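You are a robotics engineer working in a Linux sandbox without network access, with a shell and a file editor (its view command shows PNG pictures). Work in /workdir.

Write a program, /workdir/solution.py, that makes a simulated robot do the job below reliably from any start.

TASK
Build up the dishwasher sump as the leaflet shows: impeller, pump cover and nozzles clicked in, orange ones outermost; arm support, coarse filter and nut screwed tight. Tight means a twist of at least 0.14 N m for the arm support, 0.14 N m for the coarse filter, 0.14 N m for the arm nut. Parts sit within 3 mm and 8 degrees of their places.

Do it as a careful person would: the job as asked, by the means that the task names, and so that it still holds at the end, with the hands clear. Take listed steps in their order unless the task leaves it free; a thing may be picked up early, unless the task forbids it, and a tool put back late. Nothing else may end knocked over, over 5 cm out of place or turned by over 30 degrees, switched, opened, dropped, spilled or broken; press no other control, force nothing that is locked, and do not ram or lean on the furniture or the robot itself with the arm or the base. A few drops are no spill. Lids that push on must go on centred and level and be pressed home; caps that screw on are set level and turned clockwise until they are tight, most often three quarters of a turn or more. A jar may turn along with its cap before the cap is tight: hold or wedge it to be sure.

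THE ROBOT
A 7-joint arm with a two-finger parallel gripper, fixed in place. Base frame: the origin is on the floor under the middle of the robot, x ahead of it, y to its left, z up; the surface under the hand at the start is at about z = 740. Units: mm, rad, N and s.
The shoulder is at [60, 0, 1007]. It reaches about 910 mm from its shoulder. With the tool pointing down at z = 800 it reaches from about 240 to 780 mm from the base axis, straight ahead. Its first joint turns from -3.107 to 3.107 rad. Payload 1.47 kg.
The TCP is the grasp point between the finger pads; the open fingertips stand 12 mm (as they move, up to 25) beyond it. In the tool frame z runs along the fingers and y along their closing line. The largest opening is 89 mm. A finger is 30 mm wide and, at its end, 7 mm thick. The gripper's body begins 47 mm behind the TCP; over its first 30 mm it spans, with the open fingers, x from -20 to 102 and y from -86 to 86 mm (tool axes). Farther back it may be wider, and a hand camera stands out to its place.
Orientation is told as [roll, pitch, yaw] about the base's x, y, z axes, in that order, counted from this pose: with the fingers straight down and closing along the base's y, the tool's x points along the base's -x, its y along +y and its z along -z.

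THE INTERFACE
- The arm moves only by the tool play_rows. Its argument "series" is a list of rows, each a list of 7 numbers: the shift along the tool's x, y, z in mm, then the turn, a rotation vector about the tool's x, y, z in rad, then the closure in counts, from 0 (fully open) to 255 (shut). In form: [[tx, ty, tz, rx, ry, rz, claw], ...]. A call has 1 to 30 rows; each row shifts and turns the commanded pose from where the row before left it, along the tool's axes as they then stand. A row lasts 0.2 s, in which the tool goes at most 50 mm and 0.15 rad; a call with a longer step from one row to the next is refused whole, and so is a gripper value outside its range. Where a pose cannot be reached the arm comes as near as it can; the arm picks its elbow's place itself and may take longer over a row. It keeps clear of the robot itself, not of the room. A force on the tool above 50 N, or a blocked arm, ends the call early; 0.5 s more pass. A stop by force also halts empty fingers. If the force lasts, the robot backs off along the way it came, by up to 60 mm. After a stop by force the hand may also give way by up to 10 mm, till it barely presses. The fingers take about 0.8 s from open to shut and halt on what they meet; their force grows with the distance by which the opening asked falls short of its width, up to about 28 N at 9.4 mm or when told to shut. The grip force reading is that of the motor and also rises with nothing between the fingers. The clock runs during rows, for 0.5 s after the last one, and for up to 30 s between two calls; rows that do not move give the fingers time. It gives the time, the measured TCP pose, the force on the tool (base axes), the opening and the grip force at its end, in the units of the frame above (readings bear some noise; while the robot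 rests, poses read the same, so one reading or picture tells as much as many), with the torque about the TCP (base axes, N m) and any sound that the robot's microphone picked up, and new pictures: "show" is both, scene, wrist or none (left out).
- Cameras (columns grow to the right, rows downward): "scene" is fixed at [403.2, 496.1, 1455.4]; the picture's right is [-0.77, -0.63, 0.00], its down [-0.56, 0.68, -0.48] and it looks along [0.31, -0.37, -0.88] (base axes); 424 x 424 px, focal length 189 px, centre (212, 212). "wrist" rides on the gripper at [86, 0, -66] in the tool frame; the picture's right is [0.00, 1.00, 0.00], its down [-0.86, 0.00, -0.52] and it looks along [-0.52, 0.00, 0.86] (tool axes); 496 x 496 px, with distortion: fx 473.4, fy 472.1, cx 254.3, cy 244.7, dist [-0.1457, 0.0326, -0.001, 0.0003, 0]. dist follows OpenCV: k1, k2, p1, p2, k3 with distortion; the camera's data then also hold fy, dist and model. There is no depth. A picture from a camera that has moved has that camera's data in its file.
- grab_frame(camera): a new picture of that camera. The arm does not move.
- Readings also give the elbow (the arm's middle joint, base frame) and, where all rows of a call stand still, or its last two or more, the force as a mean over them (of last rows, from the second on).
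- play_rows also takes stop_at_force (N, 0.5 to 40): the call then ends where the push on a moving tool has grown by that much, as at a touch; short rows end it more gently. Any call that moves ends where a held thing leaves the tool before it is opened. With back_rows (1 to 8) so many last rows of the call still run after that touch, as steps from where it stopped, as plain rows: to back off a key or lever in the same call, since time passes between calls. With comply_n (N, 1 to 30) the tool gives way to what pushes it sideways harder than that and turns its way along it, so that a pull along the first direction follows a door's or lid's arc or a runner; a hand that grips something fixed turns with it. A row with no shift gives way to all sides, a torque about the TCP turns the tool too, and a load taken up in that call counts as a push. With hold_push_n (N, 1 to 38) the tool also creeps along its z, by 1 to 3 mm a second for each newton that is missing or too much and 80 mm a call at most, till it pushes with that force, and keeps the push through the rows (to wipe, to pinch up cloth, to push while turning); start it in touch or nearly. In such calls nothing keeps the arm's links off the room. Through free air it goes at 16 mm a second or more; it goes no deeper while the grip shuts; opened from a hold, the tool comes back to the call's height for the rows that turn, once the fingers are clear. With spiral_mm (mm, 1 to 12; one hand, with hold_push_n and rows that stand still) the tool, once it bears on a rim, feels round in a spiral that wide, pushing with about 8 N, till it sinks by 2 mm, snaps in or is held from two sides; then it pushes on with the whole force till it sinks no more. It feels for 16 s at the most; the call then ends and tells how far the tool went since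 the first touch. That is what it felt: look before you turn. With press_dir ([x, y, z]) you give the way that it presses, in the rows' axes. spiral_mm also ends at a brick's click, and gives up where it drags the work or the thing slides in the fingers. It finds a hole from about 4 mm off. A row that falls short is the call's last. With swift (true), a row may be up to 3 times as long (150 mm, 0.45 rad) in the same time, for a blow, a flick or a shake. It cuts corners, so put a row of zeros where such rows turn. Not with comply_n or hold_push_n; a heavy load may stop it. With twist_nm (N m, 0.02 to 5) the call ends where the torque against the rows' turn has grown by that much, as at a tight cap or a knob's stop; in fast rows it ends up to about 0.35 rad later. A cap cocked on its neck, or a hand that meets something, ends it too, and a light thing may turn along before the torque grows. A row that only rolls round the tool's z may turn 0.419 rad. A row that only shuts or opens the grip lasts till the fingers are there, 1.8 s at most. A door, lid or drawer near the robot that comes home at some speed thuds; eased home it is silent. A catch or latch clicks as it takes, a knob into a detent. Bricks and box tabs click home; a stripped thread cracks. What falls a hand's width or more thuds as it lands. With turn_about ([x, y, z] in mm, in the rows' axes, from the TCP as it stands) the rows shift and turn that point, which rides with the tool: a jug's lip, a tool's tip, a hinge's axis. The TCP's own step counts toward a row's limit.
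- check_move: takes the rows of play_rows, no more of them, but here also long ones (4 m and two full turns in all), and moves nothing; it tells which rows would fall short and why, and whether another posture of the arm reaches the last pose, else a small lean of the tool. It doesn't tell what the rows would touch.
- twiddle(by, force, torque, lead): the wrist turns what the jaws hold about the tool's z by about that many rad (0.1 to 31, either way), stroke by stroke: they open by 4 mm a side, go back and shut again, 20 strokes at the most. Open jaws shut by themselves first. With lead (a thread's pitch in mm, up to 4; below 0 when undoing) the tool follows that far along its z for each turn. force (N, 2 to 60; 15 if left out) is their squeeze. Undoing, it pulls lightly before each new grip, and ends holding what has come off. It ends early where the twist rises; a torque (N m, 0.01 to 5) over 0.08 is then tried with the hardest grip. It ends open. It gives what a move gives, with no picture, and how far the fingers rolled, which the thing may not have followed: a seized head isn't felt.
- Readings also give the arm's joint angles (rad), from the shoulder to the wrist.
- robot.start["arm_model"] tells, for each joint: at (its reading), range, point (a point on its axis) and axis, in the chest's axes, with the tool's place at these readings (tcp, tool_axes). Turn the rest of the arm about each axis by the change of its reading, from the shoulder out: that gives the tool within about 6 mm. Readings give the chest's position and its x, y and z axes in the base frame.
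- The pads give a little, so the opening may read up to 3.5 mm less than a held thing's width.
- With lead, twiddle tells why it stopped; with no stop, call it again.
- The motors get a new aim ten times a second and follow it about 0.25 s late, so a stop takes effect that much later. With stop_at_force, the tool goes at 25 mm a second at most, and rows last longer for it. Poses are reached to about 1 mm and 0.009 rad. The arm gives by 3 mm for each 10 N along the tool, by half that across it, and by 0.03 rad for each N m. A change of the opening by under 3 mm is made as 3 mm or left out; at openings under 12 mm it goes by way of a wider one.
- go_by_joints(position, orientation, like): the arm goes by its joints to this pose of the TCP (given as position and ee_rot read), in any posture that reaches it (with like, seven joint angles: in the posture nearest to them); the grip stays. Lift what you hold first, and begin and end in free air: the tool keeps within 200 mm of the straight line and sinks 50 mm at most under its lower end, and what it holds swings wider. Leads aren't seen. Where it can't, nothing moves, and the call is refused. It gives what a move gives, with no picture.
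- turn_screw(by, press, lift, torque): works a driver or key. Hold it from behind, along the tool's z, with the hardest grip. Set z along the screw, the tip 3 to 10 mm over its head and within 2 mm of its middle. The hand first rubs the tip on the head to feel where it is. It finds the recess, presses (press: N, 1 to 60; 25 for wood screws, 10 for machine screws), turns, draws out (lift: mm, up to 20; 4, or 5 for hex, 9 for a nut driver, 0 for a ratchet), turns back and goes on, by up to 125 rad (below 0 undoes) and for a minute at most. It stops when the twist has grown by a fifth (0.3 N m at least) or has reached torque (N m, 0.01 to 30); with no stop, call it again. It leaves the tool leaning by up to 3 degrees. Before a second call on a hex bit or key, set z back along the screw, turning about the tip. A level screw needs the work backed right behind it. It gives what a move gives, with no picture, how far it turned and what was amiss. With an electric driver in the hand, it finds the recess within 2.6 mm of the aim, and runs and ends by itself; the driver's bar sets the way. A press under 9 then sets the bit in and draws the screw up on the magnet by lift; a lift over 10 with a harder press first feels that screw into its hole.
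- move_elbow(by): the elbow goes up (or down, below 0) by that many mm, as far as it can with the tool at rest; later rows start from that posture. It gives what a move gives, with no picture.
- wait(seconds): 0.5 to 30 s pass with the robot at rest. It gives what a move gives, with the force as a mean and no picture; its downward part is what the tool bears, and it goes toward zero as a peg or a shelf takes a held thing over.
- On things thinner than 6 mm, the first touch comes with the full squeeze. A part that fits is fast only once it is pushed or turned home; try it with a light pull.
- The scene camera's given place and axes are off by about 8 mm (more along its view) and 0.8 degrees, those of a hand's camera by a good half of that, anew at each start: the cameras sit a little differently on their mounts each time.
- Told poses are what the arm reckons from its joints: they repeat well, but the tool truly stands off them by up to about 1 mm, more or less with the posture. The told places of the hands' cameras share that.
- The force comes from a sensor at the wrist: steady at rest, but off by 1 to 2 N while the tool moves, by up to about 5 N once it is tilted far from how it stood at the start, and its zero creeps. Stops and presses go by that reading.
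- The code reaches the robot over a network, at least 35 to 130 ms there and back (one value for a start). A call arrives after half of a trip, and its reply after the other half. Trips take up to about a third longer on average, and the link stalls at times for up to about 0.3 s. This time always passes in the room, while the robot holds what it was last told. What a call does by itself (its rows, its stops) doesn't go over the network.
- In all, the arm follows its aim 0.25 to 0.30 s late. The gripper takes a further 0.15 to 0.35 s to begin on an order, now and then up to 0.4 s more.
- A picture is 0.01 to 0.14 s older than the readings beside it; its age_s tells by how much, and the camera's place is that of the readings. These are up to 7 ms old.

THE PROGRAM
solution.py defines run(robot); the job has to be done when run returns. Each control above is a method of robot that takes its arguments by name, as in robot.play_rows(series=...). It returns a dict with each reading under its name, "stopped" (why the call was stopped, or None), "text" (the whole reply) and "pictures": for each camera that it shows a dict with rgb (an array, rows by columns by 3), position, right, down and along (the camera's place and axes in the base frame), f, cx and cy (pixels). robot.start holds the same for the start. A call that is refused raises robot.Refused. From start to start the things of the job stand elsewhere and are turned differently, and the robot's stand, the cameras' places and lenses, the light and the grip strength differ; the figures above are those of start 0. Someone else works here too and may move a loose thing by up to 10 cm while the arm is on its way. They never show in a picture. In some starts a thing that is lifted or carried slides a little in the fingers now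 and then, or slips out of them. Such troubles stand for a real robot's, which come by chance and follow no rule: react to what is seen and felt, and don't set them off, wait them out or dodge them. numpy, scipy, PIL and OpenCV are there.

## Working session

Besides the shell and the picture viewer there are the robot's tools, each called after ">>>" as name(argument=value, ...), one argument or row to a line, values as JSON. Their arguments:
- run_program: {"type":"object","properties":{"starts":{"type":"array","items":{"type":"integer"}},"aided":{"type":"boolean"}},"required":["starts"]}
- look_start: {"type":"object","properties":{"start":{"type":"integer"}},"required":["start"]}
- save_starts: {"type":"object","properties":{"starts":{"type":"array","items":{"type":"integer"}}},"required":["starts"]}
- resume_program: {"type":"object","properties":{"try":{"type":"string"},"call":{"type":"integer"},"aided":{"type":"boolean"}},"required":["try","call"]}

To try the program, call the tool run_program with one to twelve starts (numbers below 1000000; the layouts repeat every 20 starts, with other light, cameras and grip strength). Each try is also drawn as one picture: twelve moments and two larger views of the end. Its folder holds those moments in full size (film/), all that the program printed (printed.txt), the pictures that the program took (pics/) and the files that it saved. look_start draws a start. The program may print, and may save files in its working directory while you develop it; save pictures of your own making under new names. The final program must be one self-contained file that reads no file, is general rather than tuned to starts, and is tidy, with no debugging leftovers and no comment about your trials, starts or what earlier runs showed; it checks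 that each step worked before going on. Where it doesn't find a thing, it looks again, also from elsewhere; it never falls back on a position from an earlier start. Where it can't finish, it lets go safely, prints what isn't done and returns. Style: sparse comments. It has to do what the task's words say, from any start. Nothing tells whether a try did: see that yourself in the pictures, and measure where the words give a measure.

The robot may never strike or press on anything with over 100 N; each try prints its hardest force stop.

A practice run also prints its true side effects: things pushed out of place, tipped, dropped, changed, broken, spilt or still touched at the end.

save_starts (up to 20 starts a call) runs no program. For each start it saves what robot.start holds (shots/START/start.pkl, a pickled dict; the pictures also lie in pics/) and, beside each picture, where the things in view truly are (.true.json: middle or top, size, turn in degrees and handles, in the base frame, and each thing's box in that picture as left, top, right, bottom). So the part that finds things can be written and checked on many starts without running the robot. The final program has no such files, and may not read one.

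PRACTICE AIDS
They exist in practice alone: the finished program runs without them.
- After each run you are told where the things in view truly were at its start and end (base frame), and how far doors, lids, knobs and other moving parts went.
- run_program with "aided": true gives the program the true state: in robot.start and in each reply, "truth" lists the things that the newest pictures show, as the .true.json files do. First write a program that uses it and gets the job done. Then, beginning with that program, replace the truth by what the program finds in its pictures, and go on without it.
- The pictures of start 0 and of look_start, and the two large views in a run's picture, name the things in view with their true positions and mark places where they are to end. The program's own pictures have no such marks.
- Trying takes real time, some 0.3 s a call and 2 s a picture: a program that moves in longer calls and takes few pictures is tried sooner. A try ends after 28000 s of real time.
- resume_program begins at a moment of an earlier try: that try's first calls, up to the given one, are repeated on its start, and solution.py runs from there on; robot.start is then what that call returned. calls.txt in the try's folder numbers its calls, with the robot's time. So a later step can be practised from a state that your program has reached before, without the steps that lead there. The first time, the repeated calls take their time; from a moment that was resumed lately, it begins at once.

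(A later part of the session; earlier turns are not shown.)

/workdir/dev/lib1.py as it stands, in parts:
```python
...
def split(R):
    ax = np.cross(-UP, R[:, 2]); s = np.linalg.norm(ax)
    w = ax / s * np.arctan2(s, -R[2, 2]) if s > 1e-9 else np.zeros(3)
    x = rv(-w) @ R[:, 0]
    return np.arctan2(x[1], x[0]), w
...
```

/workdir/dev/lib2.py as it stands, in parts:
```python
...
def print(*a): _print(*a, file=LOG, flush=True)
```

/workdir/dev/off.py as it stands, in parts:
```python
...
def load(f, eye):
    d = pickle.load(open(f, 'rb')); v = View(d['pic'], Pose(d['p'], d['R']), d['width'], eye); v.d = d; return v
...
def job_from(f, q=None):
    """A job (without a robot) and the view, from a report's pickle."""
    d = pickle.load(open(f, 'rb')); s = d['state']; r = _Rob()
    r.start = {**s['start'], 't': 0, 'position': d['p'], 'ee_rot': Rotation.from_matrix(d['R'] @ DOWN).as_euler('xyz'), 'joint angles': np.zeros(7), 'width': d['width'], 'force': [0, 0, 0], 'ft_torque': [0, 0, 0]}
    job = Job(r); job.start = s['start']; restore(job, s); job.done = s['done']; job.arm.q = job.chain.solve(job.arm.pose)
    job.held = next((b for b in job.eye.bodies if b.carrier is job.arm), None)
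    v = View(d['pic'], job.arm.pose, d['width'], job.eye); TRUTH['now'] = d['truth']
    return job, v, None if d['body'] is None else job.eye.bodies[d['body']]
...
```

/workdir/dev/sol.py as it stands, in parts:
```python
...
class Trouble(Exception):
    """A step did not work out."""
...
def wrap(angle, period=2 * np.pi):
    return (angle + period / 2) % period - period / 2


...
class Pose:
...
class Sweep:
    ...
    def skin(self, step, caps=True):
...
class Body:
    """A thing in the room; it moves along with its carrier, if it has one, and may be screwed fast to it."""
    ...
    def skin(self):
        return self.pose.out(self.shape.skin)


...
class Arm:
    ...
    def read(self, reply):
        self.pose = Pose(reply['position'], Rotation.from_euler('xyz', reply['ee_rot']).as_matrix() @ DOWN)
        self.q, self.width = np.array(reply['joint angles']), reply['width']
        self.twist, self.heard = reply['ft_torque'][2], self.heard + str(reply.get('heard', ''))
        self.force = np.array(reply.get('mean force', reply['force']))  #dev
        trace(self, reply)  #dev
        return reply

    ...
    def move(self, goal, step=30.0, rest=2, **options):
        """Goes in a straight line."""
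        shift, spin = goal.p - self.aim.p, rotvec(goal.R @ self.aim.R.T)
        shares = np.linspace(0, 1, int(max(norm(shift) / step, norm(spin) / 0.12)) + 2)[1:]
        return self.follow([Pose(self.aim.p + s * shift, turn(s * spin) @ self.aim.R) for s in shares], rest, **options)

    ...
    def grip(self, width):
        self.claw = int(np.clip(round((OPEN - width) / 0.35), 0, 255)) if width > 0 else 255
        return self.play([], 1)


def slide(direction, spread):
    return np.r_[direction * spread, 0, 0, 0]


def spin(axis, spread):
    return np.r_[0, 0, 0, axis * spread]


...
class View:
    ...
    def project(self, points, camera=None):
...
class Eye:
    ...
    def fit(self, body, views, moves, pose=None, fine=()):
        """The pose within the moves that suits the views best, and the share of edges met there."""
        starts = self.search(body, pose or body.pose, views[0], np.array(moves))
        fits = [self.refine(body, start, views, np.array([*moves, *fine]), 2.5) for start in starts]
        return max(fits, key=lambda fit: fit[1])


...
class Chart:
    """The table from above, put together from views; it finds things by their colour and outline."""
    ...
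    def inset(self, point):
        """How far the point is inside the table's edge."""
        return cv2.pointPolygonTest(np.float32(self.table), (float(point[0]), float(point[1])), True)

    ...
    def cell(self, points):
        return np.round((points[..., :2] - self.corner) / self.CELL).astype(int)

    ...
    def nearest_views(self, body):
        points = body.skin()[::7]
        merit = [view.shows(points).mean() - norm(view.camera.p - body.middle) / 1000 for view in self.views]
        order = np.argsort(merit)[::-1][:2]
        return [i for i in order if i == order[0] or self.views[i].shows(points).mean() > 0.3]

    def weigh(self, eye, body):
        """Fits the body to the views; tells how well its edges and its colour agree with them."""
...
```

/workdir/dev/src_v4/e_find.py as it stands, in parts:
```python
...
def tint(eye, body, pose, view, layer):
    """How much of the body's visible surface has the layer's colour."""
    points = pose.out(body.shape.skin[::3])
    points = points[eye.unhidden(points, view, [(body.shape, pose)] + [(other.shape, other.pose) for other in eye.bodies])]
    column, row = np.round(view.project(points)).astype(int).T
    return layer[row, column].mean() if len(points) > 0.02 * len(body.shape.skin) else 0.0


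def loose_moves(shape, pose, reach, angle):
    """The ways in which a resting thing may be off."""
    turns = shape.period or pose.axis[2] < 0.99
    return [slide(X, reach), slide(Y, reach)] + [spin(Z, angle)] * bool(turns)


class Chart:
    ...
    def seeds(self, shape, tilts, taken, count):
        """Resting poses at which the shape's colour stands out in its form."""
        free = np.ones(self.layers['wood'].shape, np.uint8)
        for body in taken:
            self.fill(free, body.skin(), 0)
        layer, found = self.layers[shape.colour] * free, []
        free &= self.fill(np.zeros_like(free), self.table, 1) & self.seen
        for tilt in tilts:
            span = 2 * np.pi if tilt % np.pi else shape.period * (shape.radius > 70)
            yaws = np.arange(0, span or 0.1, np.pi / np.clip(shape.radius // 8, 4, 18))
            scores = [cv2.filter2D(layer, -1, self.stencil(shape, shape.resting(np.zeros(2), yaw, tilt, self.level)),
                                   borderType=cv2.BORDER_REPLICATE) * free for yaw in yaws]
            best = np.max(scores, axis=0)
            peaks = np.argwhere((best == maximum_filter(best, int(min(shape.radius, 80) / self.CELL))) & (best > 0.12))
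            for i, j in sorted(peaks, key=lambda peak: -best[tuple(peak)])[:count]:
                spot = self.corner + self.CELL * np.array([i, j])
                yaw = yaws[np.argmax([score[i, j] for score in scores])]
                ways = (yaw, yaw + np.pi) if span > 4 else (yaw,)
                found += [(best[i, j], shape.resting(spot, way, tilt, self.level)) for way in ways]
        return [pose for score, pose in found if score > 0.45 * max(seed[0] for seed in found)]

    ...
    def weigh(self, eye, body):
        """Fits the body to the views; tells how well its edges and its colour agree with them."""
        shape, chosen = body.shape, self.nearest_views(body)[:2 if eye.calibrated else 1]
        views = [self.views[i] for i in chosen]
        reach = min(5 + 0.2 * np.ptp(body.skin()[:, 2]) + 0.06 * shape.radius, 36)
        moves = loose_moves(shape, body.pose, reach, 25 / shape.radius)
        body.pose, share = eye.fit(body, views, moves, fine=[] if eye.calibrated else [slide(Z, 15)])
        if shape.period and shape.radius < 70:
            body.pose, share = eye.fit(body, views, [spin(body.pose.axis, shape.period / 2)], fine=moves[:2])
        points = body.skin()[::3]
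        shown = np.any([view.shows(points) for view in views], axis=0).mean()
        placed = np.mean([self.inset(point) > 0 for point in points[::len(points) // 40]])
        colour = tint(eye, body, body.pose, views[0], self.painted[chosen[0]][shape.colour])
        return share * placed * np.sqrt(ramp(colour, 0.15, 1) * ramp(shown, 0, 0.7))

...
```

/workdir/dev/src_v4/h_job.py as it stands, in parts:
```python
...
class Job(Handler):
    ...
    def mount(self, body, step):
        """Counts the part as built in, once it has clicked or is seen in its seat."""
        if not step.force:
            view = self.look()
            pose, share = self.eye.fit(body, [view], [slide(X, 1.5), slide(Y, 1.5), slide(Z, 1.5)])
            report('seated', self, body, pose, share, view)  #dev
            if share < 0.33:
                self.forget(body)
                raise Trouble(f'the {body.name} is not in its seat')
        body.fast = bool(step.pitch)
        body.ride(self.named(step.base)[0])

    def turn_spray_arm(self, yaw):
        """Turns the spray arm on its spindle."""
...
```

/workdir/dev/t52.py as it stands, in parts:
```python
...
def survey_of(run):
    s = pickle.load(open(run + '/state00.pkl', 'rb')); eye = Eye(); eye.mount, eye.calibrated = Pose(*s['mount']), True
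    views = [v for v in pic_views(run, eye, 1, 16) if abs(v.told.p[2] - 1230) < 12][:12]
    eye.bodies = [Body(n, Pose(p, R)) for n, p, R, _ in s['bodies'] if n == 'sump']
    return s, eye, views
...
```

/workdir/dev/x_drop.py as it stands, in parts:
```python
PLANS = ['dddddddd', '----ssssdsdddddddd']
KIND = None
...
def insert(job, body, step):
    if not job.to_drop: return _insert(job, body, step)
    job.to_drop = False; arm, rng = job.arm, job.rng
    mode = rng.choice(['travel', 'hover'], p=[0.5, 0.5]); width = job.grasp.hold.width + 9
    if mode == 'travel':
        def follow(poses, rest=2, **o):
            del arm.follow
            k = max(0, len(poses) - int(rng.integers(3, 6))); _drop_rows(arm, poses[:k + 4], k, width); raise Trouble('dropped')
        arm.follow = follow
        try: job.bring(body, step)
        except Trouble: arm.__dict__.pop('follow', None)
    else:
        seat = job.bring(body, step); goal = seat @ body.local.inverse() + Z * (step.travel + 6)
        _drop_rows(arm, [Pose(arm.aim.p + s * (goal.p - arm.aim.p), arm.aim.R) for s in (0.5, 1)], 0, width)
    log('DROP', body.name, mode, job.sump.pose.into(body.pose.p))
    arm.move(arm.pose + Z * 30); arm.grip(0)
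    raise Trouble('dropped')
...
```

```bash
cd /workdir/dev && python3 - <<'E'
p='src/e_find.py'; s=open(p).read()
s=s.replace('''        colour = tint(eye, body, body.pose, views[0], self.painted[chosen[0]][shape.colour])
''','''        layer = self.painted[chosen[0]][shape.colour]
        colour = tint(eye, body, body.pose, views[0], layer)
        if shape.small and shape.colour == 'blue':
            colour -= 1.5 * spill(body, views[0], layer)
''')
s=s.replace('''def loose_moves(shape''','''def spill(body, view, layer):
    """How much of the colour lies just outside the body, which tells a nozzle from the middle of the nut."""
    hull = cv2.convexHull(np.float32(view.project(body.skin()))).reshape(1, -1, 2)
    return cv2.remap(layer, 1.45 * hull - 0.45 * hull.mean(1), None, cv2.INTER_LINEAR).mean()


def loose_moves(shape''')
open(p,'w').write(s)
E
export OMP_NUM_THREADS=1 OPENBLAS_NUM_THREADS=1; python3 t52.py '028_start14[36]' '028_start15[01]' '022_*' > ../tmp/a.txt & python3 t52.py '028_start14[025]' 028_start152 '027_*'; wait; cat ../tmp/a.txt | grep -E "missing|nut taken|blue nozzle taken"
```

```text
027_start120 12 missing []
    arm nut taken [0.65] best other ['0.07 on blue nozzle', '0.07 on blue nozzle']
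    blue nozzle taken [0.66, 0.63, 0.59, 0.57] best other ['0.11 on arm nut', '0.00 on arm nut']
    orange nozzle taken [0.75, 0.37] best other []
    check valve taken [0.61] best other []
    thrust washer taken [0.67] best other ['0.17 on pump cover', '0.13 on pump cover']
    bearing ring taken [0.6] best other ['0.25 on impeller']
    impeller taken [0.65] best other ['0.23 on bearing ring', '0.00 on leaflet']
    pump cover taken [0.52] best other ['0.00 on leaflet', '0.00 on leaflet']
027_start125 12 missing ['orange nozzle']
    arm nut taken [0.69] best other ['0.10 on blue nozzle', '0.10 on blue nozzle']
    blue nozzle taken [0.72, 0.6, 0.6, 0.56] best other ['0.08 on arm nut', '0.02 on arm nut']
    orange nozzle taken [0.71] best other []
    check valve taken [0.59] best other []
    thrust washer taken [0.69] best other ['0.19 on coarse filter', '0.00 on leaflet']
    bearing ring taken [0.73] best other ['0.31 on impeller']
    impeller taken [0.62] best other ['0.20 on bearing ring', '0.14 on coarse filter']
    pump cover taken [0.66] best other ['0.17 on coarse filter', '0.14 on fine filter']
027_start126 12 missing []
    arm nut taken [0.67] best other ['0.13 on blue nozzle', '0.12 on blue nozzle']
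    blue nozzle taken [0.83, 0.68, 0.61, 0.58] best other ['0.00 on leaflet', '0.00 on arm nut']
    orange nozzle taken [0.74, 0.73] best other []
    check valve taken [0.58] best other []
    thrust washer taken [0.58] best other ['0.19 on pump cover', '0.08 on pump cover']
    bearing ring taken [0.64] best other ['0.26 on impeller', '0.06 on leaflet']
    impeller taken [0.61] best other ['0.24 on bearing ring', '0.10 on leaflet']
    pump cover taken [0.49] best other []
027_start131 12 missing []
    arm nut taken [0.62] best other ['0.09 on blue nozzle', '0.09 on blue nozzle']
    blue nozzle taken [0.64, 0.59, 0.57, 0.52] best other ['0.08 on arm nut', '0.04 on arm nut']
    orange nozzle taken [0.78, 0.74] best other []
    check valve taken [0.49] best other ['0.00 on leaflet']
    thrust washer taken [0.56] best other ['0.00 on leaflet', '0.00 on leaflet']
    bearing ring taken [0.67] best other ['0.33 on impeller', '0.14 on arm support']
    impeller taken [0.65] best other ['0.23 on bearing ring', '0.13 on arm support']
    pump cover taken [0.63] best other ['0.00 on leaflet', '0.00 on leaflet']
028_start140 12 missing []
    arm nut taken [0.64] best other ['0.10 on blue nozzle', '0.10 on blue nozzle']
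    blue nozzle taken [0.71, 0.63, 0.63, 0.58] best other ['0.11 on arm nut', '0.08 on arm nut']
    orange nozzle taken [0.72, 0.59] best other []
    check valve taken [0.64] best other []
    thrust washer taken [0.59] best other ['0.15 on pump cover', '0.00 on leaflet']
    bearing ring taken [0.57] best other ['0.28 on impeller', '0.00 on leaflet']
    impeller taken [0.62] best other ['0.26 on bearing ring', '0.00 on leaflet']
    pump cover taken [0.54] best other ['0.06 on pump cover']
028_start142 12 missing []
    arm nut taken [0.65] best other ['0.14 on blue nozzle', '0.12 on blue nozzle']
    blue nozzle taken [0.72, 0.67, 0.64, 0.57] best other ['0.00 on leaflet', '0.00 on arm nut']
    orange nozzle taken [0.71, 0.61] best other []
    check valve taken [0.6] best other []
    thrust washer taken [0.67] best other ['0.15 on pump cover', '0.14 on pump cover']
    bearing ring taken [0.68] best other ['0.23 on impeller', '0.00 on filter screen']
    impeller taken [0.52] best other ['0.24 on bearing ring', '0.00 on filter screen']
    pump cover taken [0.68] best other ['0.00 on leaflet']
028_start145 12 missing []
    arm nut taken [0.62] best other ['0.11 on blue nozzle', '0.09 on blue nozzle']
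    blue nozzle taken [0.58, 0.57, 0.52, 0.51] best other ['0.00 on arm nut', '0.00 on arm nut']
    orange nozzle taken [0.69, 0.41] best other []
    check valve taken [0.59] best other []
    thrust washer taken [0.55] best other ['0.25 on pump cover', '0.24 on pump cover']
    bearing ring taken [0.7] best other ['0.32 on impeller', '0.15 on coarse filter']
    impeller taken [0.6] best other ['0.18 on coarse filter', '0.18 on bearing ring']
    pump cover taken [0.62] best other ['0.15 on coarse filter', '0.00 on leaflet']
028_start152 12 missing []
    arm nut taken [0.65] best other ['0.09 on arm nut', '0.00 on coarse filter']
    blue nozzle taken [0.73, 0.67, 0.65, 0.64] best other ['0.00 on coarse filter', '0.00 on arm nut']
    orange nozzle taken [0.67, 0.56] best other []
    check valve taken [0.65] best other []
    thrust washer taken [0.7] best other ['0.23 on pump cover', '0.17 on pump cover']
    bearing ring taken [0.49] best other ['0.27 on impeller']
    impeller taken [0.6] best other ['0.24 on bearing ring', '0.00 on leaflet']
    pump cover taken [0.67] best other []
022_start61 12 missing []
    arm nut taken [0.52] best other ['0.10 on blue nozzle', '0.10 on blue nozzle']
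    blue nozzle taken [0.55, 0.53, 0.53, 0.41] best other ['0.00 on arm nut', '0.00 on arm nut']
022_start64 12 missing []
    arm nut taken [0.66] best other ['0.13 on blue nozzle', '0.13 on blue nozzle']
    blue nozzle taken [0.64, 0.63, 0.61, 0.57] best other ['0.00 on arm nut', '0.00 on arm nut']
022_start67 12 missing []
    arm nut taken [0.62] best other ['0.11 on blue nozzle', '0.11 on blue nozzle']
    blue nozzle taken [0.53, 0.51, 0.45, 0.44] best other ['0.09 on arm nut', '0.06 on arm nut']
022_start68 12 missing []
    arm nut taken [0.62] best other ['0.10 on blue nozzle', '0.10 on blue nozzle']
    blue nozzle taken [0.54, 0.52, 0.48, 0.46] best other ['0.03 on arm nut', '0.03 on arm nut']
022_start69 12 missing []
    arm nut taken [0.63] best other ['0.18 on blue nozzle', '0.17 on blue nozzle']
    blue nozzle taken [0.71, 0.62, 0.61, 0.44] best other ['0.05 on arm nut', '0.00 on arm nut']
022_start74 12 missing []
    arm nut taken [0.57] best other ['0.13 on blue nozzle', '0.13 on blue nozzle']
    blue nozzle taken [0.56, 0.53, 0.5, 0.49] best other ['0.00 on leaflet', '0.00 on arm nut']
022_start76 12 missing []
    arm nut taken [0.62] best other ['0.09 on blue nozzle', '0.09 on blue nozzle']
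    blue nozzle taken [0.58, 0.56, 0.53, 0.51] best other ['0.00 on arm nut', '0.00 on arm nut']
022_start77 12 missing []
    arm nut taken [0.64] best other ['0.00 on coarse filter', '0.00 on coarse filter']
    blue nozzle taken [0.65, 0.62, 0.6, 0.6] best other ['0.00 on coarse filter', '0.00 on coarse filter']
028_start143 12 missing []
    arm nut taken [0.65] best other []
    blue nozzle taken [0.59, 0.55, 0.51, 0.46] best other ['0.01 on arm nut', '0.00 on arm nut']
028_start146 12 missing []
    arm nut taken [0.6] best other []
    blue nozzle taken [0.51, 0.48, 0.48, 0.47] best other ['0.00 on arm nut', '0.00 on arm nut']
028_start150 12 missing []
    arm nut taken [0.67] best other ['0.11 on blue nozzle', '0.09 on blue nozzle']
    blue nozzle taken [0.66, 0.61, 0.61, 0.57] best other ['0.00 on leaflet', '0.00 on arm nut']
028_start151 12 missing []
    arm nut taken [0.65] best other ['0.08 on blue nozzle', '0.07 on blue nozzle']
    blue nozzle taken [0.58, 0.57, 0.51, 0.49] best other ['0.05 on arm nut', '0.00 on arm nut']
```

```bash
cd /workdir/dev && cat > t53.py <<'E'
from t52 import *
rows = []
for run, ref in (('027_start125', '028_start145'), ('027_start120', '028_start140')):
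    s, eye, views = survey_of('/workdir/runs/' + run); s2 = pickle.load(open('/workdir/runs/%s/state00.pkl' % ref, 'rb'))
    chart = Chart(views, s['wood'], s['level']); eye.bodies = [Body(n, Pose(p, R)) for n, p, R, _ in s['bodies'] if n != 'orange nozzle']; ims = []
    for n, p, R, _ in s2['bodies']:
        if n == 'orange nozzle':
            b = Body(n, Pose(p, R)); m = chart.weigh(eye, b); ch = chart.nearest_views(b)
            print(run, p, 'merit %.2f' % m, ch, 'inset %.0f' % chart.inset(p), 'tint', [round(float(tint(eye, b, b.pose, views[i], chart.painted[i]['orange'])), 2) for i in ch], [views[i].project(b.middle) for i in ch], chart.layers['orange'][tuple(chart.cell(p))])
            for i in (ch * 2)[:2]:
                u = views[i].project(b.middle).astype(int); im = cv2.copyMakeBorder(views[i].rgb[..., ::-1], 40, 40, 40, 40, 0)[u[1]:u[1] + 80, u[0]:u[0] + 80]; ims.append(cv2.resize(im, (320, 320), interpolation=cv2.INTER_CUBIC))
    rows.append(np.hstack(ims))
cv2.imwrite('/workdir/tmp/a.jpg', np.vstack(rows))
E
python3 t53.py
```

```text
027_start125 [453.5  384.31 739.93] merit 0.71 [np.int64(9), np.int64(1)] inset 172 tint [0.96, 0.96] [array([294.43, 382.81]), array([426.53,  62.86])] 0.9924501
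027_start125 [413.9  579.52 739.93] merit 0.36 [np.int64(9), np.int64(10)] inset 121 tint [0.32, 0.94] [array([138.5 , 268.69]), array([432.38, 277.97])] 0.05504225
027_start120 [321.49 364.63 739.77] merit 0.76 [np.int64(1), np.int64(2)] inset 40 tint [0.84, 0.56] [array([309.42, 134.01]), array([ 36.47, 193.4 ])] 0.0011520636
027_start120 [456.08 602.68 739.77] merit 0.35 [np.int64(9), np.int64(10)] inset 96 tint [0.31, 0.94] [array([145.14, 217.11]), array([454.9 , 241.37])] 0.014095164
```

View /workdir/tmp/a.jpg

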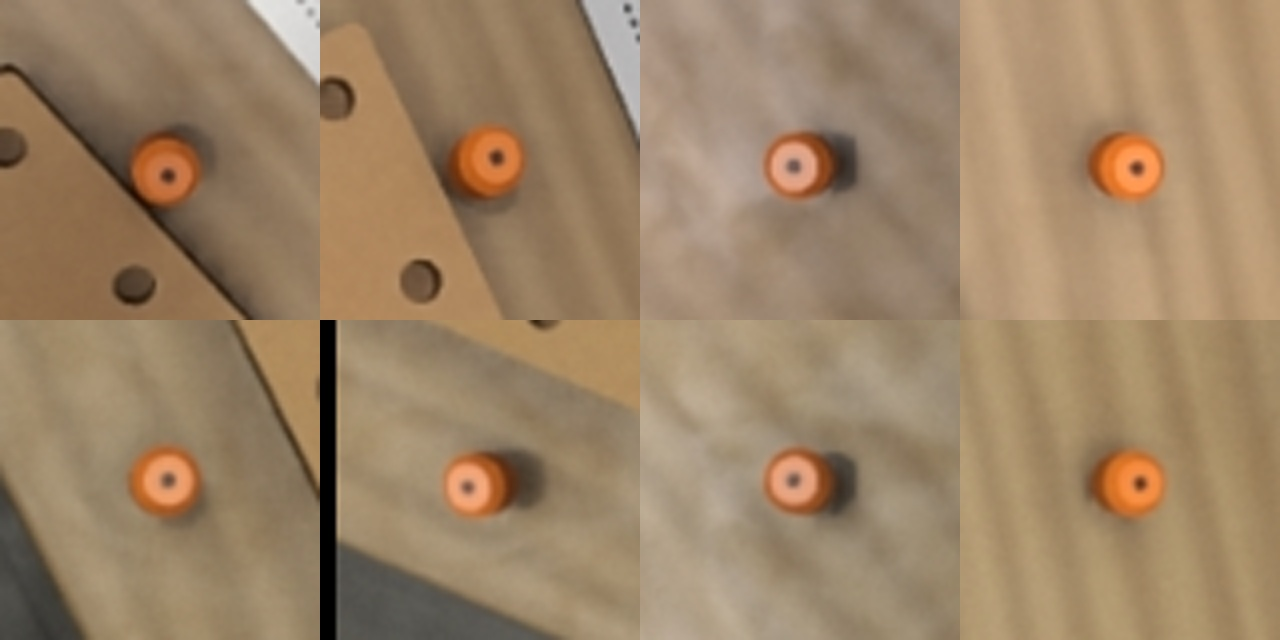

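```bash
cd /workdir/dev && python3 - <<'E'
p='src/e_find.py'; s=open(p).read()
s=s.replace('''        layer = self.painted[chosen[0]][shape.colour]
        colour = tint(eye, body, body.pose, views[0], layer)
        if shape.small and shape.colour == 'blue':
            colour -= 1.5 * spill(body, views[0], layer)
''','''        layers = [self.painted[i][shape.colour] for i in chosen[:1 + shape.small]]
        colour = max(tint(eye, body, body.pose, view, layer) for view, layer in zip(views, layers))
        if shape.small and shape.colour == 'blue':
            colour -= 1.5 * spill(body, views[0], layers[0])
''')
s=s.replace("return [pose for score, pose in found if score > 0.45 * max(seed[0] for seed in found)]","return [pose for score, pose in found if score > (0.2 if shape.small else 0.45) * max(seed[0] for seed in found)]")
open(p,'w').write(s)
p='src/h_job.py'; s=open(p).read()
s=s.replace('''            pose, share = self.eye.fit(body, [view], [slide(X, 1.5), slide(Y, 1.5), slide(Z, 1.5)])
''','''            spins = [spin(Z, 0.05)] * bool(body.shape.period)
            pose, share = self.eye.fit(body, [view], [slide(X, 1.5), slide(Y, 1.5), slide(Z, 1.5), *spins])
''')
open(p,'w').write(s)
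E
cat > t54.py <<'E'
from off import *
for f in sorted(glob.glob('/workdir/runs/028*/o*_seated_*.jpg')):
    if not any(k in f for k in ('spray', 'coarse', 'screen', 'disc')): continue
    job, v, body = job_from(f.split('_seated')[0] + '.pkl')
    a = job.eye.fit(body, [v], [slide(X, 1.5), slide(Y, 1.5), slide(Z, 1.5)]); b = job.eye.fit(body, [v], [slide(X, 1.5), slide(Y, 1.5), slide(Z, 1.5), spin(Z, .05)])
    print(f[14:26], body.name, '%.2f %.2f' % (a[1], b[1]), b[0].p - body.pose.p, '%.1f' % np.degrees(b[0].yaw - body.pose.yaw))
E
export OMP_NUM_THREADS=1 OPENBLAS_NUM_THREADS=1; python3 t52.py '028_start14[36]' '028_start15[01]' '022_start6*' > ../tmp/a.txt & python3 t52.py '028_start14[05]' '027_start12[05]' > ../tmp/b.txt; python3 t54.py; wait; cat ../tmp/[ab].txt | grep -E "missing|orange nozzle taken|washer taken|valve taken"
```

```text
028_start140 diverter disc 0.76 0.76 [-0.27 -0.16 -0.51] 0.3
028_start140 filter screen 0.72 0.81 [-0.28 -0.04  0.1 ] 0.5
028_start140 coarse filter 0.72 0.74 [ 0.57 -0.18  0.5 ] -0.4
028_start140 spray arm 0.38 0.70 [ 0.52 -0.36  0.33] 0.6
028_start142 diverter disc 0.80 0.80 [-0.27  0.35 -0.21] -0.2
028_start142 filter screen 0.78 0.78 [0.13 0.94 0.32] 0.0
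028_start142 coarse filter 0.76 0.78 [ 0.13 -0.13  0.3 ] 0.8
028_start142 spray arm 0.58 0.66 [0.37 0.27 0.12] 0.2
028_start143 diverter disc 0.71 0.72 [-0.07 -0.56 -0.2 ] -0.7
028_start143 filter screen 0.70 0.71 [0.21 0.08 0.25] -0.1
028_start143 coarse filter 0.68 0.69 [ 0.52 -0.81  0.3 ] -0.7
028_start143 spray arm 0.44 0.64 [0.53 0.47 0.25] -0.3
028_start145 diverter disc 0.76 0.76 [-0.71  0.05 -0.34] -0.2
028_start145 filter screen 0.77 0.80 [ 0.05  0.16 -0.03] -0.2
028_start145 coarse filter 0.65 0.69 [0.13 0.03 0.23] -1.3
028_start145 spray arm 0.67 0.67 [ 0.54 -0.21  0.65] 0.0
028_start146 diverter disc 0.62 0.72 [ 0.3  -0.19  0.27] 3.9
028_start146 filter screen 0.59 0.62 [ 0.95 -0.22  0.58] -0.2
028_start146 coarse filter 0.63 0.64 [ 0.24 -0.11  0.51] 0.0
028_start146 spray arm 0.45 0.54 [-0.24 -0.36  0.71] -0.3
028_start150 diverter disc 0.82 0.82 [ 0.77 -0.06 -0.38] -0.1
028_start150 filter screen 0.79 0.80 [ 0.1  -0.18  0.34] -0.1
028_start150 coarse filter 0.74 0.74 [ 0.34 -0.14  0.18] 0.3
028_start150 spray arm 0.69 0.70 [ 0.12 -0.11  0.27] 0.0
028_start151 diverter disc 0.81 0.81 [0.63 0.04 0.13] -0.0
028_start151 filter screen 0.74 0.75 [-0.47  0.27  0.51] 0.1
028_start151 coarse filter 0.68 0.68 [ 0.02 -0.15  0.19] -0.4
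028_start151 spray arm 0.61 0.67 [-0.18  0.26  0.43] 0.1
028_start152 diverter disc 0.81 0.83 [ 0.84  0.27 -0.18] -0.6
028_start152 filter screen 0.77 0.77 [0.96 0.37 0.14] -0.0
028_start152 coarse filter 0.72 0.73 [-0.    0.08  0.32] 0.2
028_start152 spray arm 0.61 0.67 [ 0.15 -0.26  0.08] 0.2
022_start61 12 missing []
    orange nozzle taken [0.82, 0.67] best other []
    check valve taken [0.56] best other ['0.00 on leaflet', '0.00 on leaflet']
    thrust washer taken [0.77] best other ['0.22 on pump cover', '0.16 on pump cover']
022_start64 12 missing []
    orange nozzle taken [0.72, 0.64] best other ['0.00 on leaflet', '0.00 on leaflet']
    check valve taken [0.59] best other []
    thrust washer taken [0.59] best other ['0.17 on pump cover', '0.16 on pump cover']
022_start67 12 missing []
    orange nozzle taken [0.7, 0.58] best other []
    check valve taken [0.61] best other []
    thrust washer taken [0.48] best other ['0.18 on pump cover', '0.17 on pump cover']
022_start68 12 missing []
    orange nozzle taken [0.79, 0.74] best other ['0.00 on leaflet', '0.00 on leaflet']
    check valve taken [0.58] best other []
    thrust washer taken [0.53] best other ['0.17 on coarse filter', '0.17 on pump cover']
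022_start69 12 missing []
    orange nozzle taken [0.86, 0.72] best other []
    check valve taken [0.61] best other []
    thrust washer taken [0.51] best other ['0.17 on pump cover', '0.16 on pump cover']
028_start143 12 missing []
    orange nozzle taken [0.75, 0.67] best other []
    check valve taken [0.53] best other []
    thrust washer taken [0.66] best other ['0.21 on pump cover', '0.15 on pump cover']
028_start146 12 missing []
    orange nozzle taken [0.65, 0.65] best other []
    check valve taken [0.51] best other []
    thrust washer taken [0.39] best other ['0.23 on pump cover', '0.18 on pump cover']
028_start150 12 missing []
    orange nozzle taken [0.88, 0.73] best other []
    check valve taken [0.62] best other []
    thrust washer taken [0.58] best other ['0.22 on pump cover', '0.13 on pump cover']
028_start151 12 missing []
    orange nozzle taken [0.74, 0.65] best other []
    check valve taken [0.53] best other ['0.00 on leaflet', '0.00 on leaflet']
    thrust washer taken [0.54] best other ['0.00 on leaflet', '0.00 on leaflet']
027_start120 12 missing []
    orange nozzle taken [0.77, 0.75] best other []
    check valve taken [0.63] best other []
    thrust washer taken [0.67] best other ['0.19 on pump cover', '0.13 on pump cover']
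027_start125 12 missing []
    orange nozzle taken [0.76, 0.72] best other []
    check valve taken [0.59] best other []
    thrust washer taken [0.69] best other ['0.19 on coarse filter', '0.00 on leaflet']
028_start140 12 missing []
    orange nozzle taken [0.79, 0.72] best other []
    check valve taken [0.65] best other []
    thrust washer taken [0.6] best other ['0.15 on pump cover', '0.00 on leaflet']
028_start145 12 missing []
    orange nozzle taken [0.73, 0.73] best other []
    check valve taken [0.59] best other []
    thrust washer taken [0.55] best other ['0.25 on pump cover', '0.24 on pump cover']
```

```bash
cd /workdir/dev && python3 - <<'E'
p='src/h_job.py'; s=open(p).read()
s=s.replace('''                raise Trouble(f'the {body.name} is not in its seat')
''','''                raise Trouble(f'the {body.name} is not in its seat')
            if body.shape.period > np.pi and abs(wrap(pose.yaw - body.pose.yaw)) > 0.1:
                body.pose = pose
                raise Trouble(f'the {body.name} has turned in its seat')
''')
open(p,'w').write(s)
p='x_drop.py'; s=open(p).read()
s=s.replace("arm.move(arm.pose + Z * 30); arm.grip(0)","arm.move(arm.pose + Z * (75 if body.name == 'arm support' else 30)); arm.grip(0)")
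s=s.replace("PLANS = ['dddddddd', '----ssssdsdddddddd']","PLANS = ['dddddddd', '----ssssdsdddddddd', '----dddddd']")
open(p,'w').write(s)
E
python3 build.py x_drop.py PROBE=False KIND=1
```

```text
(no output)
```

>>> run_program(
  starts=[133,135,138,139],
  aided=true,
)

```text
start 133: the program ran to its end; ended at 1598 s after 631 calls; force stops 0; side effects: none; picture: runs/029_start133/film.png
truly, at the start (base frame, mm): dishwasher sump middle [579.0, 207.0, 776.0], turned -90.0 degrees; diverter disc middle [584.0, -83.0, 748.0], turned -131.0 degrees; filter screen middle [584.0, 533.0, 748.0], turned -96.0 degrees; fine filter middle [740.0, -141.0, 783.0], turned 115.0 degrees; spray arm middle [366.0, 88.0, 750.0], turned -100.0 degrees; pump impeller middle [629.0, 27.0, 749.0], turned 163.0 degrees; pump cover middle [352.0, -123.0, 752.0], turned -37.0 degrees; arm support middle [768.0, 33.0, 765.0], turned -113.0 degrees; coarse filter middle [467.0, -187.0, 774.0], turned -37.0 degrees; blue nozzle middle [426.0, 362.0, 749.0], turned -142.0 degrees; blue nozzle middle [404.0, 291.0, 749.0], turned 104.0 degrees; nozzle holder middle [398.0, 465.0, 745.0], turned -90.0 degrees; sump leaflet middle [829.0, 357.0, 873.0], turned -90.0 degrees
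truly, at the end (base frame, mm): dishwasher sump middle [579.0, 207.0, 776.0], turned -90.0 degrees; diverter disc middle [584.0, -83.0, 748.0], turned -131.0 degrees; filter screen middle [578.0, 207.0, 814.0], turned -90.0 degrees; spray arm middle [579.0, 142.0, 866.0], turned 94.0 degrees; pump impeller middle [629.0, 27.0, 749.0], turned 163.0 degrees; pump cover middle [352.0, -123.0, 752.0], turned -37.0 degrees; coarse filter middle [579.0, 277.0, 799.0], turned 158.0 degrees; arm nut middle [579.0, 142.0, 901.0], turned 160.0 degrees

start 135: the program ran to its end; ended at 1397 s after 552 calls; force stops 0; side effects: none; picture: runs/029_start135/film.png
truly, at the start (base frame, mm): dishwasher sump middle [665.0, 144.0, 776.0], turned -104.0 degrees; diverter disc middle [637.0, -63.0, 748.0], turned -92.0 degrees; filter screen middle [689.0, 487.0, 748.0], turned -84.0 degrees; fine filter middle [711.0, -298.0, 783.0], turned 142.0 degrees; spray arm middle [485.0, 150.0, 750.0], turned -90.0 degrees; pump impeller middle [461.0, -183.0, 749.0], turned -54.0 degrees; pump cover middle [467.0, -88.0, 752.0], turned 175.0 degrees; arm support middle [790.0, -118.0, 765.0], turned -53.0 degrees; coarse filter middle [600.0, -176.0, 774.0], turned -17.0 degrees; blue nozzle middle [431.0, 237.0, 749.0], turned -17.0 degrees; blue nozzle middle [417.0, 156.0, 749.0], turned 134.0 degrees; blue nozzle middle [540.0, 334.0, 749.0], turned -91.0 degrees
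truly, at the end (base frame, mm): dishwasher sump middle [664.0, 144.0, 776.0], turned -104.0 degrees; diverter disc middle [637.0, -63.0, 748.0], turned -92.0 degrees; filter screen middle [664.0, 145.0, 814.0], turned -103.0 degrees; spray arm middle [649.0, 80.0, 866.0], turned 77.0 degrees; pump impeller middle [461.0, -183.0, 749.0], turned -54.0 degrees; pump cover middle [467.0, -88.0, 752.0], turned 175.0 degrees; coarse filter middle [681.0, 212.0, 799.0], turned -33.0 degrees; blue nozzle middle [-6.0, 231.0, 54.0], turned -143.0 degrees; arm nut middle [649.0, 81.0, 901.0], turned 137.0 degrees

start 138: the program ran to its end; ended at 2068 s after 769 calls; force stops 0; side effects: none; picture: runs/029_start138/film.png
truly, at the start (base frame, mm): dishwasher sump middle [480.0, 24.0, 776.0], turned 91.0 degrees; diverter disc middle [486.0, -457.0, 748.0], turned 167.0 degrees; filter screen middle [527.0, 368.0, 748.0], turned -87.0 degrees; fine filter middle [626.0, -214.0, 783.0], turned 176.0 degrees; bearing ring middle [386.0, 421.0, 745.0], turned -76.0 degrees; spray arm middle [345.0, 50.0, 750.0], turned 89.0 degrees; thrust washer middle [258.0, 344.0, 744.0], turned -125.0 degrees; pump cover middle [325.0, -192.0, 752.0], turned -156.0 degrees; arm support middle [600.0, -362.0, 765.0], turned 129.0 degrees; coarse filter middle [451.0, -287.0, 774.0], turned -91.0 degrees; blue nozzle middle [628.0, 150.0, 749.0], turned 133.0 degrees; orange nozzle middle [406.0, 231.0, 749.0], turned 163.0 degrees; arm nut middle [336.0, 530.0, 748.0], turned -50.0 degrees; nozzle holder middle [348.0, 315.0, 745.0], turned -90.0 degrees
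truly, at the end (base frame, mm): dishwasher sump middle [479.0, 24.0, 776.0], turned 91.0 degrees; check valve middle [290.0, -115.0, 752.0], turned -115.0 degrees; diverter disc middle [486.0, -458.0, 748.0], turned 167.0 degrees; filter screen middle [479.0, 24.0, 814.0], turned 91.0 degrees; fine filter middle [480.0, -46.0, 787.0], turned -164.0 degrees; spray arm middle [478.0, 89.0, 866.0], turned 88.0 degrees; thrust washer middle [454.0, 155.0, 816.0], turned -74.0 degrees; pump cover middle [325.0, -192.0, 752.0], turned -156.0 degrees; arm support middle [478.0, 89.0, 839.0], turned 63.0 degrees; coarse filter middle [481.0, -46.0, 799.0], turned 130.0 degrees; orange nozzle middle [489.0, -100.0, 818.0], turned -42.0 degrees; blue nozzle middle [480.0, 139.0, 875.0], turned 23.0 degrees; blue nozzle middle [481.0, 184.0, 875.0], turned -110.0 degrees; blue nozzle middle [477.0, 39.0, 875.0], turned -72.0 degrees; blue nozzle middle [411.0, 82.0, 818.0], turned 29.0 degrees; arm nut middle [478.0, 89.0, 893.0], turned 33.0 degrees

start 139: the program ran to its end; ended at 506 s after 188 calls; force stops 0; side effects: none; picture: runs/029_start139/film.png
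truly, at the start (base frame, mm): dishwasher sump middle [554.0, 34.0, 776.0], turned -89.0 degrees; diverter disc middle [301.0, -218.0, 748.0], turned -167.0 degrees; filter screen middle [553.0, 385.0, 748.0], turned -96.0 degrees; fine filter middle [677.0, -379.0, 783.0], turned 106.0 degrees; bearing ring middle [402.0, 427.0, 745.0], turned -3.0 degrees; spray arm middle [349.0, 48.0, 750.0], turned -95.0 degrees; pump impeller middle [350.0, -339.0, 749.0], turned -46.0 degrees; pump cover middle [250.0, -101.0, 752.0], turned -125.0 degrees; arm support middle [425.0, -196.0, 765.0], turned -151.0 degrees; coarse filter middle [335.0, -486.0, 774.0], turned -75.0 degrees; blue nozzle middle [415.0, 314.0, 749.0], turned -5.0 degrees; nozzle holder middle [348.0, 315.0, 745.0], turned -90.0 degrees
truly, at the end (base frame, mm): dishwasher sump middle [554.0, 33.0, 776.0], turned -90.0 degrees; diverter disc middle [301.0, -218.0, 748.0], turned -167.0 degrees; filter screen middle [553.0, 33.0, 814.0], turned -90.0 degrees; fine filter middle [554.0, 104.0, 787.0], turned 152.0 degrees; bearing ring middle [579.0, 26.0, 822.0], turned 18.0 degrees; spray arm middle [349.0, 48.0, 750.0], turned -95.0 degrees; pump impeller middle [350.0, -339.0, 749.0], turned -46.0 degrees; pump cover middle [250.0, -101.0, 752.0], turned -125.0 degrees; arm support middle [554.0, -32.0, 839.0], turned 51.0 degrees; coarse filter middle [553.0, 103.0, 799.0], turned -38.0 degrees; blue nozzle middle [415.0, 314.0, 749.0], turned -5.0 degrees; nozzle holder middle [348.0, 315.0, 745.0], turned -90.0 degrees; sump leaflet middle [790.0, 238.0, 873.0], turned -88.0 degrees
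Stopped, as there is no way to take the bearing ring. Not done: bearing ring, spray arm, blue nozzle, blue nozzle, orange nozzle, blue nozzle, blue nozzle, orange nozzle, thrust washer, arm nut
```

```bash
cd /workdir/runs && for k in 133 135; do echo "## $k"; grep -E "DROP|SCAN|RESULT|TROUBLE|search|left the|route|thud" 029_start$k/log.txt | sed 's/Hold(width=[^)]*)//; s/\(\.[0-9]\)[0-9]\{5,\}/\1/g' | cut -c1-170 | awk '/DROP/{f=1} f'; done
```

```text
## 133
[152 372] DROP bearing ring hover [ 65.74   0.04 163.31]
[154 375] TROUBLE dropped
[158 381] search bearing ring 2 []
[167 396] SCAN #43 bearing ring [0.52] at [ 64.84  -0.13 110.39] ERR [ 0.03  0.74 -0.83] tilt 1.2/0.0 yaw -91.0/36.0
[167 396] RESULT bearing ring d ok
[167 396] route spray arm [366.37  88.44 749.77]  0.0 1.1 None
[180 424] RESULT spray arm s ok
[180 424] route blue nozzle [404.13 291.33 749.42]  0.0 1.5 None
[188 441] DROP blue nozzle travel [ 15.02  -0.53 157.8 ]
[190 444] TROUBLE dropped
[194 449] search blue nozzle 2 []
[212 509] SCAN #53 blue nozzle [-0.1, 0.73] at [-24.36 -51.49  78.16] ERR [ 0.71 -0.07 -0.06] tilt 0.4/0.0 yaw -21.7/78.0
[212 509] route blue nozzle [527.71 231.93 817.94]  0.0 5.6 None
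[229 555] RESULT blue nozzle d ok
[229 555] route blue nozzle [425.71 362.8  749.42]  0.0 1.5 None
[237 570] DROP blue nozzle travel [-29.12   0.82 158.61]
[239 573] TROUBLE dropped
[243 580] search blue nozzle 2 []
[269 685] SCAN #64 blue nozzle [-0.01, 0.22, 0.25, 0.23, 0.29] at [-38.63 -16.99  95.87] ERR [ 12.99 -24.42  -8.36] tilt 91.0/0.0 yaw 69.5/-120.0
[284 727] search blue nozzle 12 []
[296 757] search blue nozzle 12 []
[296 757] TROUBLE the blue nozzle was not found
[296 757] RESULT blue nozzle d FAILED the blue nozzle was not found
[296 757] route orange nozzle [455.34 645.53 749.42]  20.0 1.7 [413.2  334.68 739.77]
[307 780] route orange nozzle [413.2  334.68 749.42]  0.0 1.5 None
[315 794] DROP orange nozzle travel [-74.61   1.43 157.8 ]
[317 797] TROUBLE dropped
[321 803] search orange nozzle 2 []
[337 855] SCAN #72 orange nozzle [-0.1, 0.67] at [-99.59 -46.69  78.5 ] ERR [0.01 0.42 0.28] tilt 0.6/0.0 yaw 2.9/-84.0
[337 855] route orange nozzle [532.01 307.42 818.28]  59.9 6.5 [413.2  334.68 739.77]
[348 881] route orange nozzle [413.2  334.68 749.42]  0.0 1.5 None
[364 914] RESULT orange nozzle d ok
[373 934] route blue nozzle [311.55 302.33 749.42]  0.0 1.5 None
[381 952] DROP blue nozzle travel [ 18.81   0.51 157.61]
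[383 955] TROUBLE dropped
[387 961] search blue nozzle 2 []
[403 1014] SCAN #88 blue nozzle [-0.1, 0.76] at [-29.41 -56.58  78.38] ERR [0.53 0.03 0.15] tilt 1.1/0.0 yaw -2.1/101.0
[403 1014] route blue nozzle [522.53 237.03 818.15]  0.0 3.8 None
[421 1061] RESULT blue nozzle d ok
[421 1061] route blue nozzle [306.59 535.88 749.42]  0.0 1.5 None
[429 1079] DROP blue nozzle travel [-28.21   0.88 156.9 ]
[431 1082] TROUBLE dropped
[435 1088] search blue nozzle 2 [447.93 407.63 748.09]
[435 1088] route blue nozzle [447.93 407.63 748.09]  70.0 2.3 [413.2  334.68 739.77]
[437 1094] route blue nozzle [451.27 408.16 750.41]  -110.0 3.4 [411.52 325.17 748.09]
[448 1114] route blue nozzle [413.2  334.68 748.09]  85.0 2.2 [413.2  334.68 739.77]
[459 1138] route blue nozzle [413.2  334.68 749.42]  0.0 1.5 None
[475 1170] RESULT blue nozzle d ok
[475 1170] route orange nozzle [336.91 339.94 749.42]  0.0 1.5 None
[482 1184]    . play_ {'series': 11} p [575.6, 283.9, 931.4] F [-0.4  0.5 -0.2] T [-0.04, -0.07, -0.01] w 26.8  {'heard': 'thud'} 
[483 1186] DROP orange nozzle travel [-74.84  -3.45 157.7 ]
[485 1189] TROUBLE dropped
[489 1195] search orange nozzle 2 []
[505 1247] SCAN #114 orange nozzle [-0.1, 0.73] at [-97.98 -54.28  78.34] ERR [-0.19  0.76  0.11] tilt 0.7/0.0 yaw 2.4/56.0
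[505 1247] route orange nozzle [524.81 305.76 818.11]  0.0 3.3 None
[522 1291] RESULT orange nozzle d ok
[522 1291] route thrust washer [430.63 584.09 743.37]  0.0 1.7 None
[531 1310] DROP thrust washer hover [ 64.66   0.72 163.38]
[533 1313] TROUBLE dropped
[537 1320] search thrust washer 2 []
[549 1349] SCAN #128 thrust washer [0.55] at [ 64.9   -0.4  140.55] ERR [-0.14  0.83  0.32] tilt 2.0/0.0 yaw -89.8/-178.0
[549 1349] RESULT thrust washer d ok
[549 1349] route arm nut [386.33 708.56 747.72]  20.0 1.6 [413.2  314.68 739.77]
[560 1380] route arm nut [413.2  314.68 747.72]  0.0 1.1 None
[569 1398] DROP arm nut hover [ 65.02  -0.46 162.86]
[571 1401] TROUBLE dropped
[575 1410] search arm nut 2 []
[603 1523] SCAN #140 arm nut [0.29, 0.33, 0.19, 0.18, 0.01] at [ 64.33   1.97 156.21] ERR [ 2.22  0.82 -5.02] tilt 3.0/0.0 yaw -8.9/160.0
[618 1566] search arm nut 12 []
[630 1596] search arm nut 12 []
[630 1596] TROUBLE the arm nut was not found
[630 1596] RESULT arm nut d FAILED the arm nut was not found
## 135
[160 400] DROP bearing ring hover [ 64.96   0.41 162.94]
[162 403] TROUBLE dropped
[166 409] search bearing ring 2 []
[175 424] SCAN #47 bearing ring [0.5] at [ 64.74  -0.69 110.58] ERR [ 0.11  1.31 -1.04] tilt 0.8/0.0 yaw -102.0/-151.0
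[175 424] RESULT bearing ring d ok
[175 424] route spray arm [485.28 150.63 749.38]  0.0 1.1 None
[188 452] RESULT spray arm s ok
[188 452] route blue nozzle [417.2  156.35 749.03]  0.0 1.5 None
[195 467]    . play_ {'series': 11} p [658.7, 130.2, 930.8] F [-0.1  0.2 -0.1] T [-0.01, -0.01, 0.0] w 26.7  {'heard': 'thud, thud'} 
[196 469] DROP blue nozzle travel [ 15.58  -1.01 156.8 ]
[198 471] TROUBLE dropped
[202 477] search blue nozzle 2 []
[228 582] SCAN #57 blue nozzle [-0.1, 0.16, 0.24, 0.21, 0.36] at [-73.56 -10.94 116.22] 
[243 625] search blue nozzle 12 []
[255 655] search blue nozzle 12 []
[255 655] TROUBLE the blue nozzle was not found
[255 655] RESULT blue nozzle d FAILED the blue nozzle was not found
[255 655] route blue nozzle [527.65 630.16 749.03]  20.0 1.7 [501.35 216.6  739.38]
[266 680] route blue nozzle [501.35 216.6  749.03]  0.0 1.5 None
[275 697] DROP blue nozzle hover [-28.91   0.58 138.7 ]
[277 700] TROUBLE dropped
[281 705] search blue nozzle 2 [789.42 356.36 747.69]
[281 705] route blue nozzle [539.55 334.6  749.03]  0.0 2.1 None
[297 739] RESULT blue nozzle d ok
[297 739] route orange nozzle [548.01 523.76 749.03]  0.0 1.9 None
[305 756] DROP orange nozzle travel [-72.99   0.7  157.09]
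[307 758] TROUBLE dropped
[311 764] search orange nozzle 2 []
[323 794] SCAN #77 orange nozzle [0.57] at [-68.48   4.58 141.14] ERR [ 0.13  0.63 -1.49] tilt 1.6/0.0 yaw -103.4/-81.0
[323 794] route orange nozzle [685.13 210.63 880.51]  0.0 1.8 None
[339 832] RESULT orange nozzle d ok
[348 853] route blue nozzle [431.18 237.77 749.03]  0.0 1.5 None
[355 868] TROUBLE the fingers did not close on the blue nozzle
[355 868] route blue nozzle [431.4  237.65 749.03]  0.0 1.5 None
[359 876] search blue nozzle 2 [455.28 168.84 749.03]
[359 876] route blue nozzle [455.28 168.84 749.03]  0.0 1.5 None
[368 894] DROP blue nozzle hover [ 16.78  -0.42 139.58]
[370 897] TROUBLE dropped
[374 904] search blue nozzle 2 []
[390 955] SCAN #96 blue nozzle [0.19, 0.55] at [  2.31   1.02 140.92] ERR [ 0.24  0.72 -0.7 ] tilt 91.0/90.0 yaw -112.4/-22.0
[390 955] route blue nozzle [665.24 142.72 880.3 ]  85.0 4.1 [501.35 216.6  739.38]
[401 986] route blue nozzle [501.35 216.6  749.03]  0.0 1.5 None
[417 1020] RESULT blue nozzle d ok
[417 1020] TROUBLE there is no way to take the blue nozzle
[417 1020] RESULT blue nozzle d FAILED there is no way to take the blue nozzle
[417 1020] route orange nozzle [484.36 529.49 749.03]  0.0 1.5 None
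[426 1039] DROP orange nozzle hover [-74.    -1.69 139.2 ]
[428 1042] TROUBLE dropped
[432 1048] search orange nozzle 2 []
[448 1100] SCAN #115 orange nozzle [-0.1, 0.52] at [-42.34 -76.2   77.55] ERR [ 0.46  0.7  -1.07] tilt 90.6/90.0 yaw -111.1/-24.0
[448 1100] TROUBLE there is no way to take the orange nozzle
[448 1100] RESULT orange nozzle d FAILED there is no way to take the orange nozzle
[448 1100] route thrust washer [448.86 584.99 742.98]  0.0 1.7 None
[456 1127] DROP thrust washer travel [ 65.61   0.17 179.9 ]
[458 1130] TROUBLE dropped
[462 1136] search thrust washer 2 []
[474 1165] SCAN #119 thrust washer [0.58] at [ 65.2   -0.23 139.42] ERR [ 0.72  0.86 -1.2 ] tilt 3.6/0.0 yaw -103.4/-43.0
[474 1165] RESULT thrust washer d ok
[474 1165] route arm nut [544.38 580.34 747.33]  10.0 1.7 [461.35 276.6  739.38]
[485 1197] route arm nut [461.35 276.6  747.33]  0.0 1.1 None
[494 1216] DROP arm nut hover [ 65.7   -0.43 162.24]
[496 1218] TROUBLE dropped
[500 1227] search arm nut 2 []
[524 1321] SCAN #131 arm nut [0.27, 0.35, 0.3, 0.14, 0.23] at [ 64.58  -2.13 162.91] ERR [-1.32  1.71  1.29] tilt 2.6/0.0 yaw 6.0/137.0
[539 1364] search arm nut 12 []
[551 1394] search arm nut 12 []
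[551 1394] TROUBLE the arm nut was not found
[551 1394] RESULT arm nut d FAILED the arm nut was not found
```

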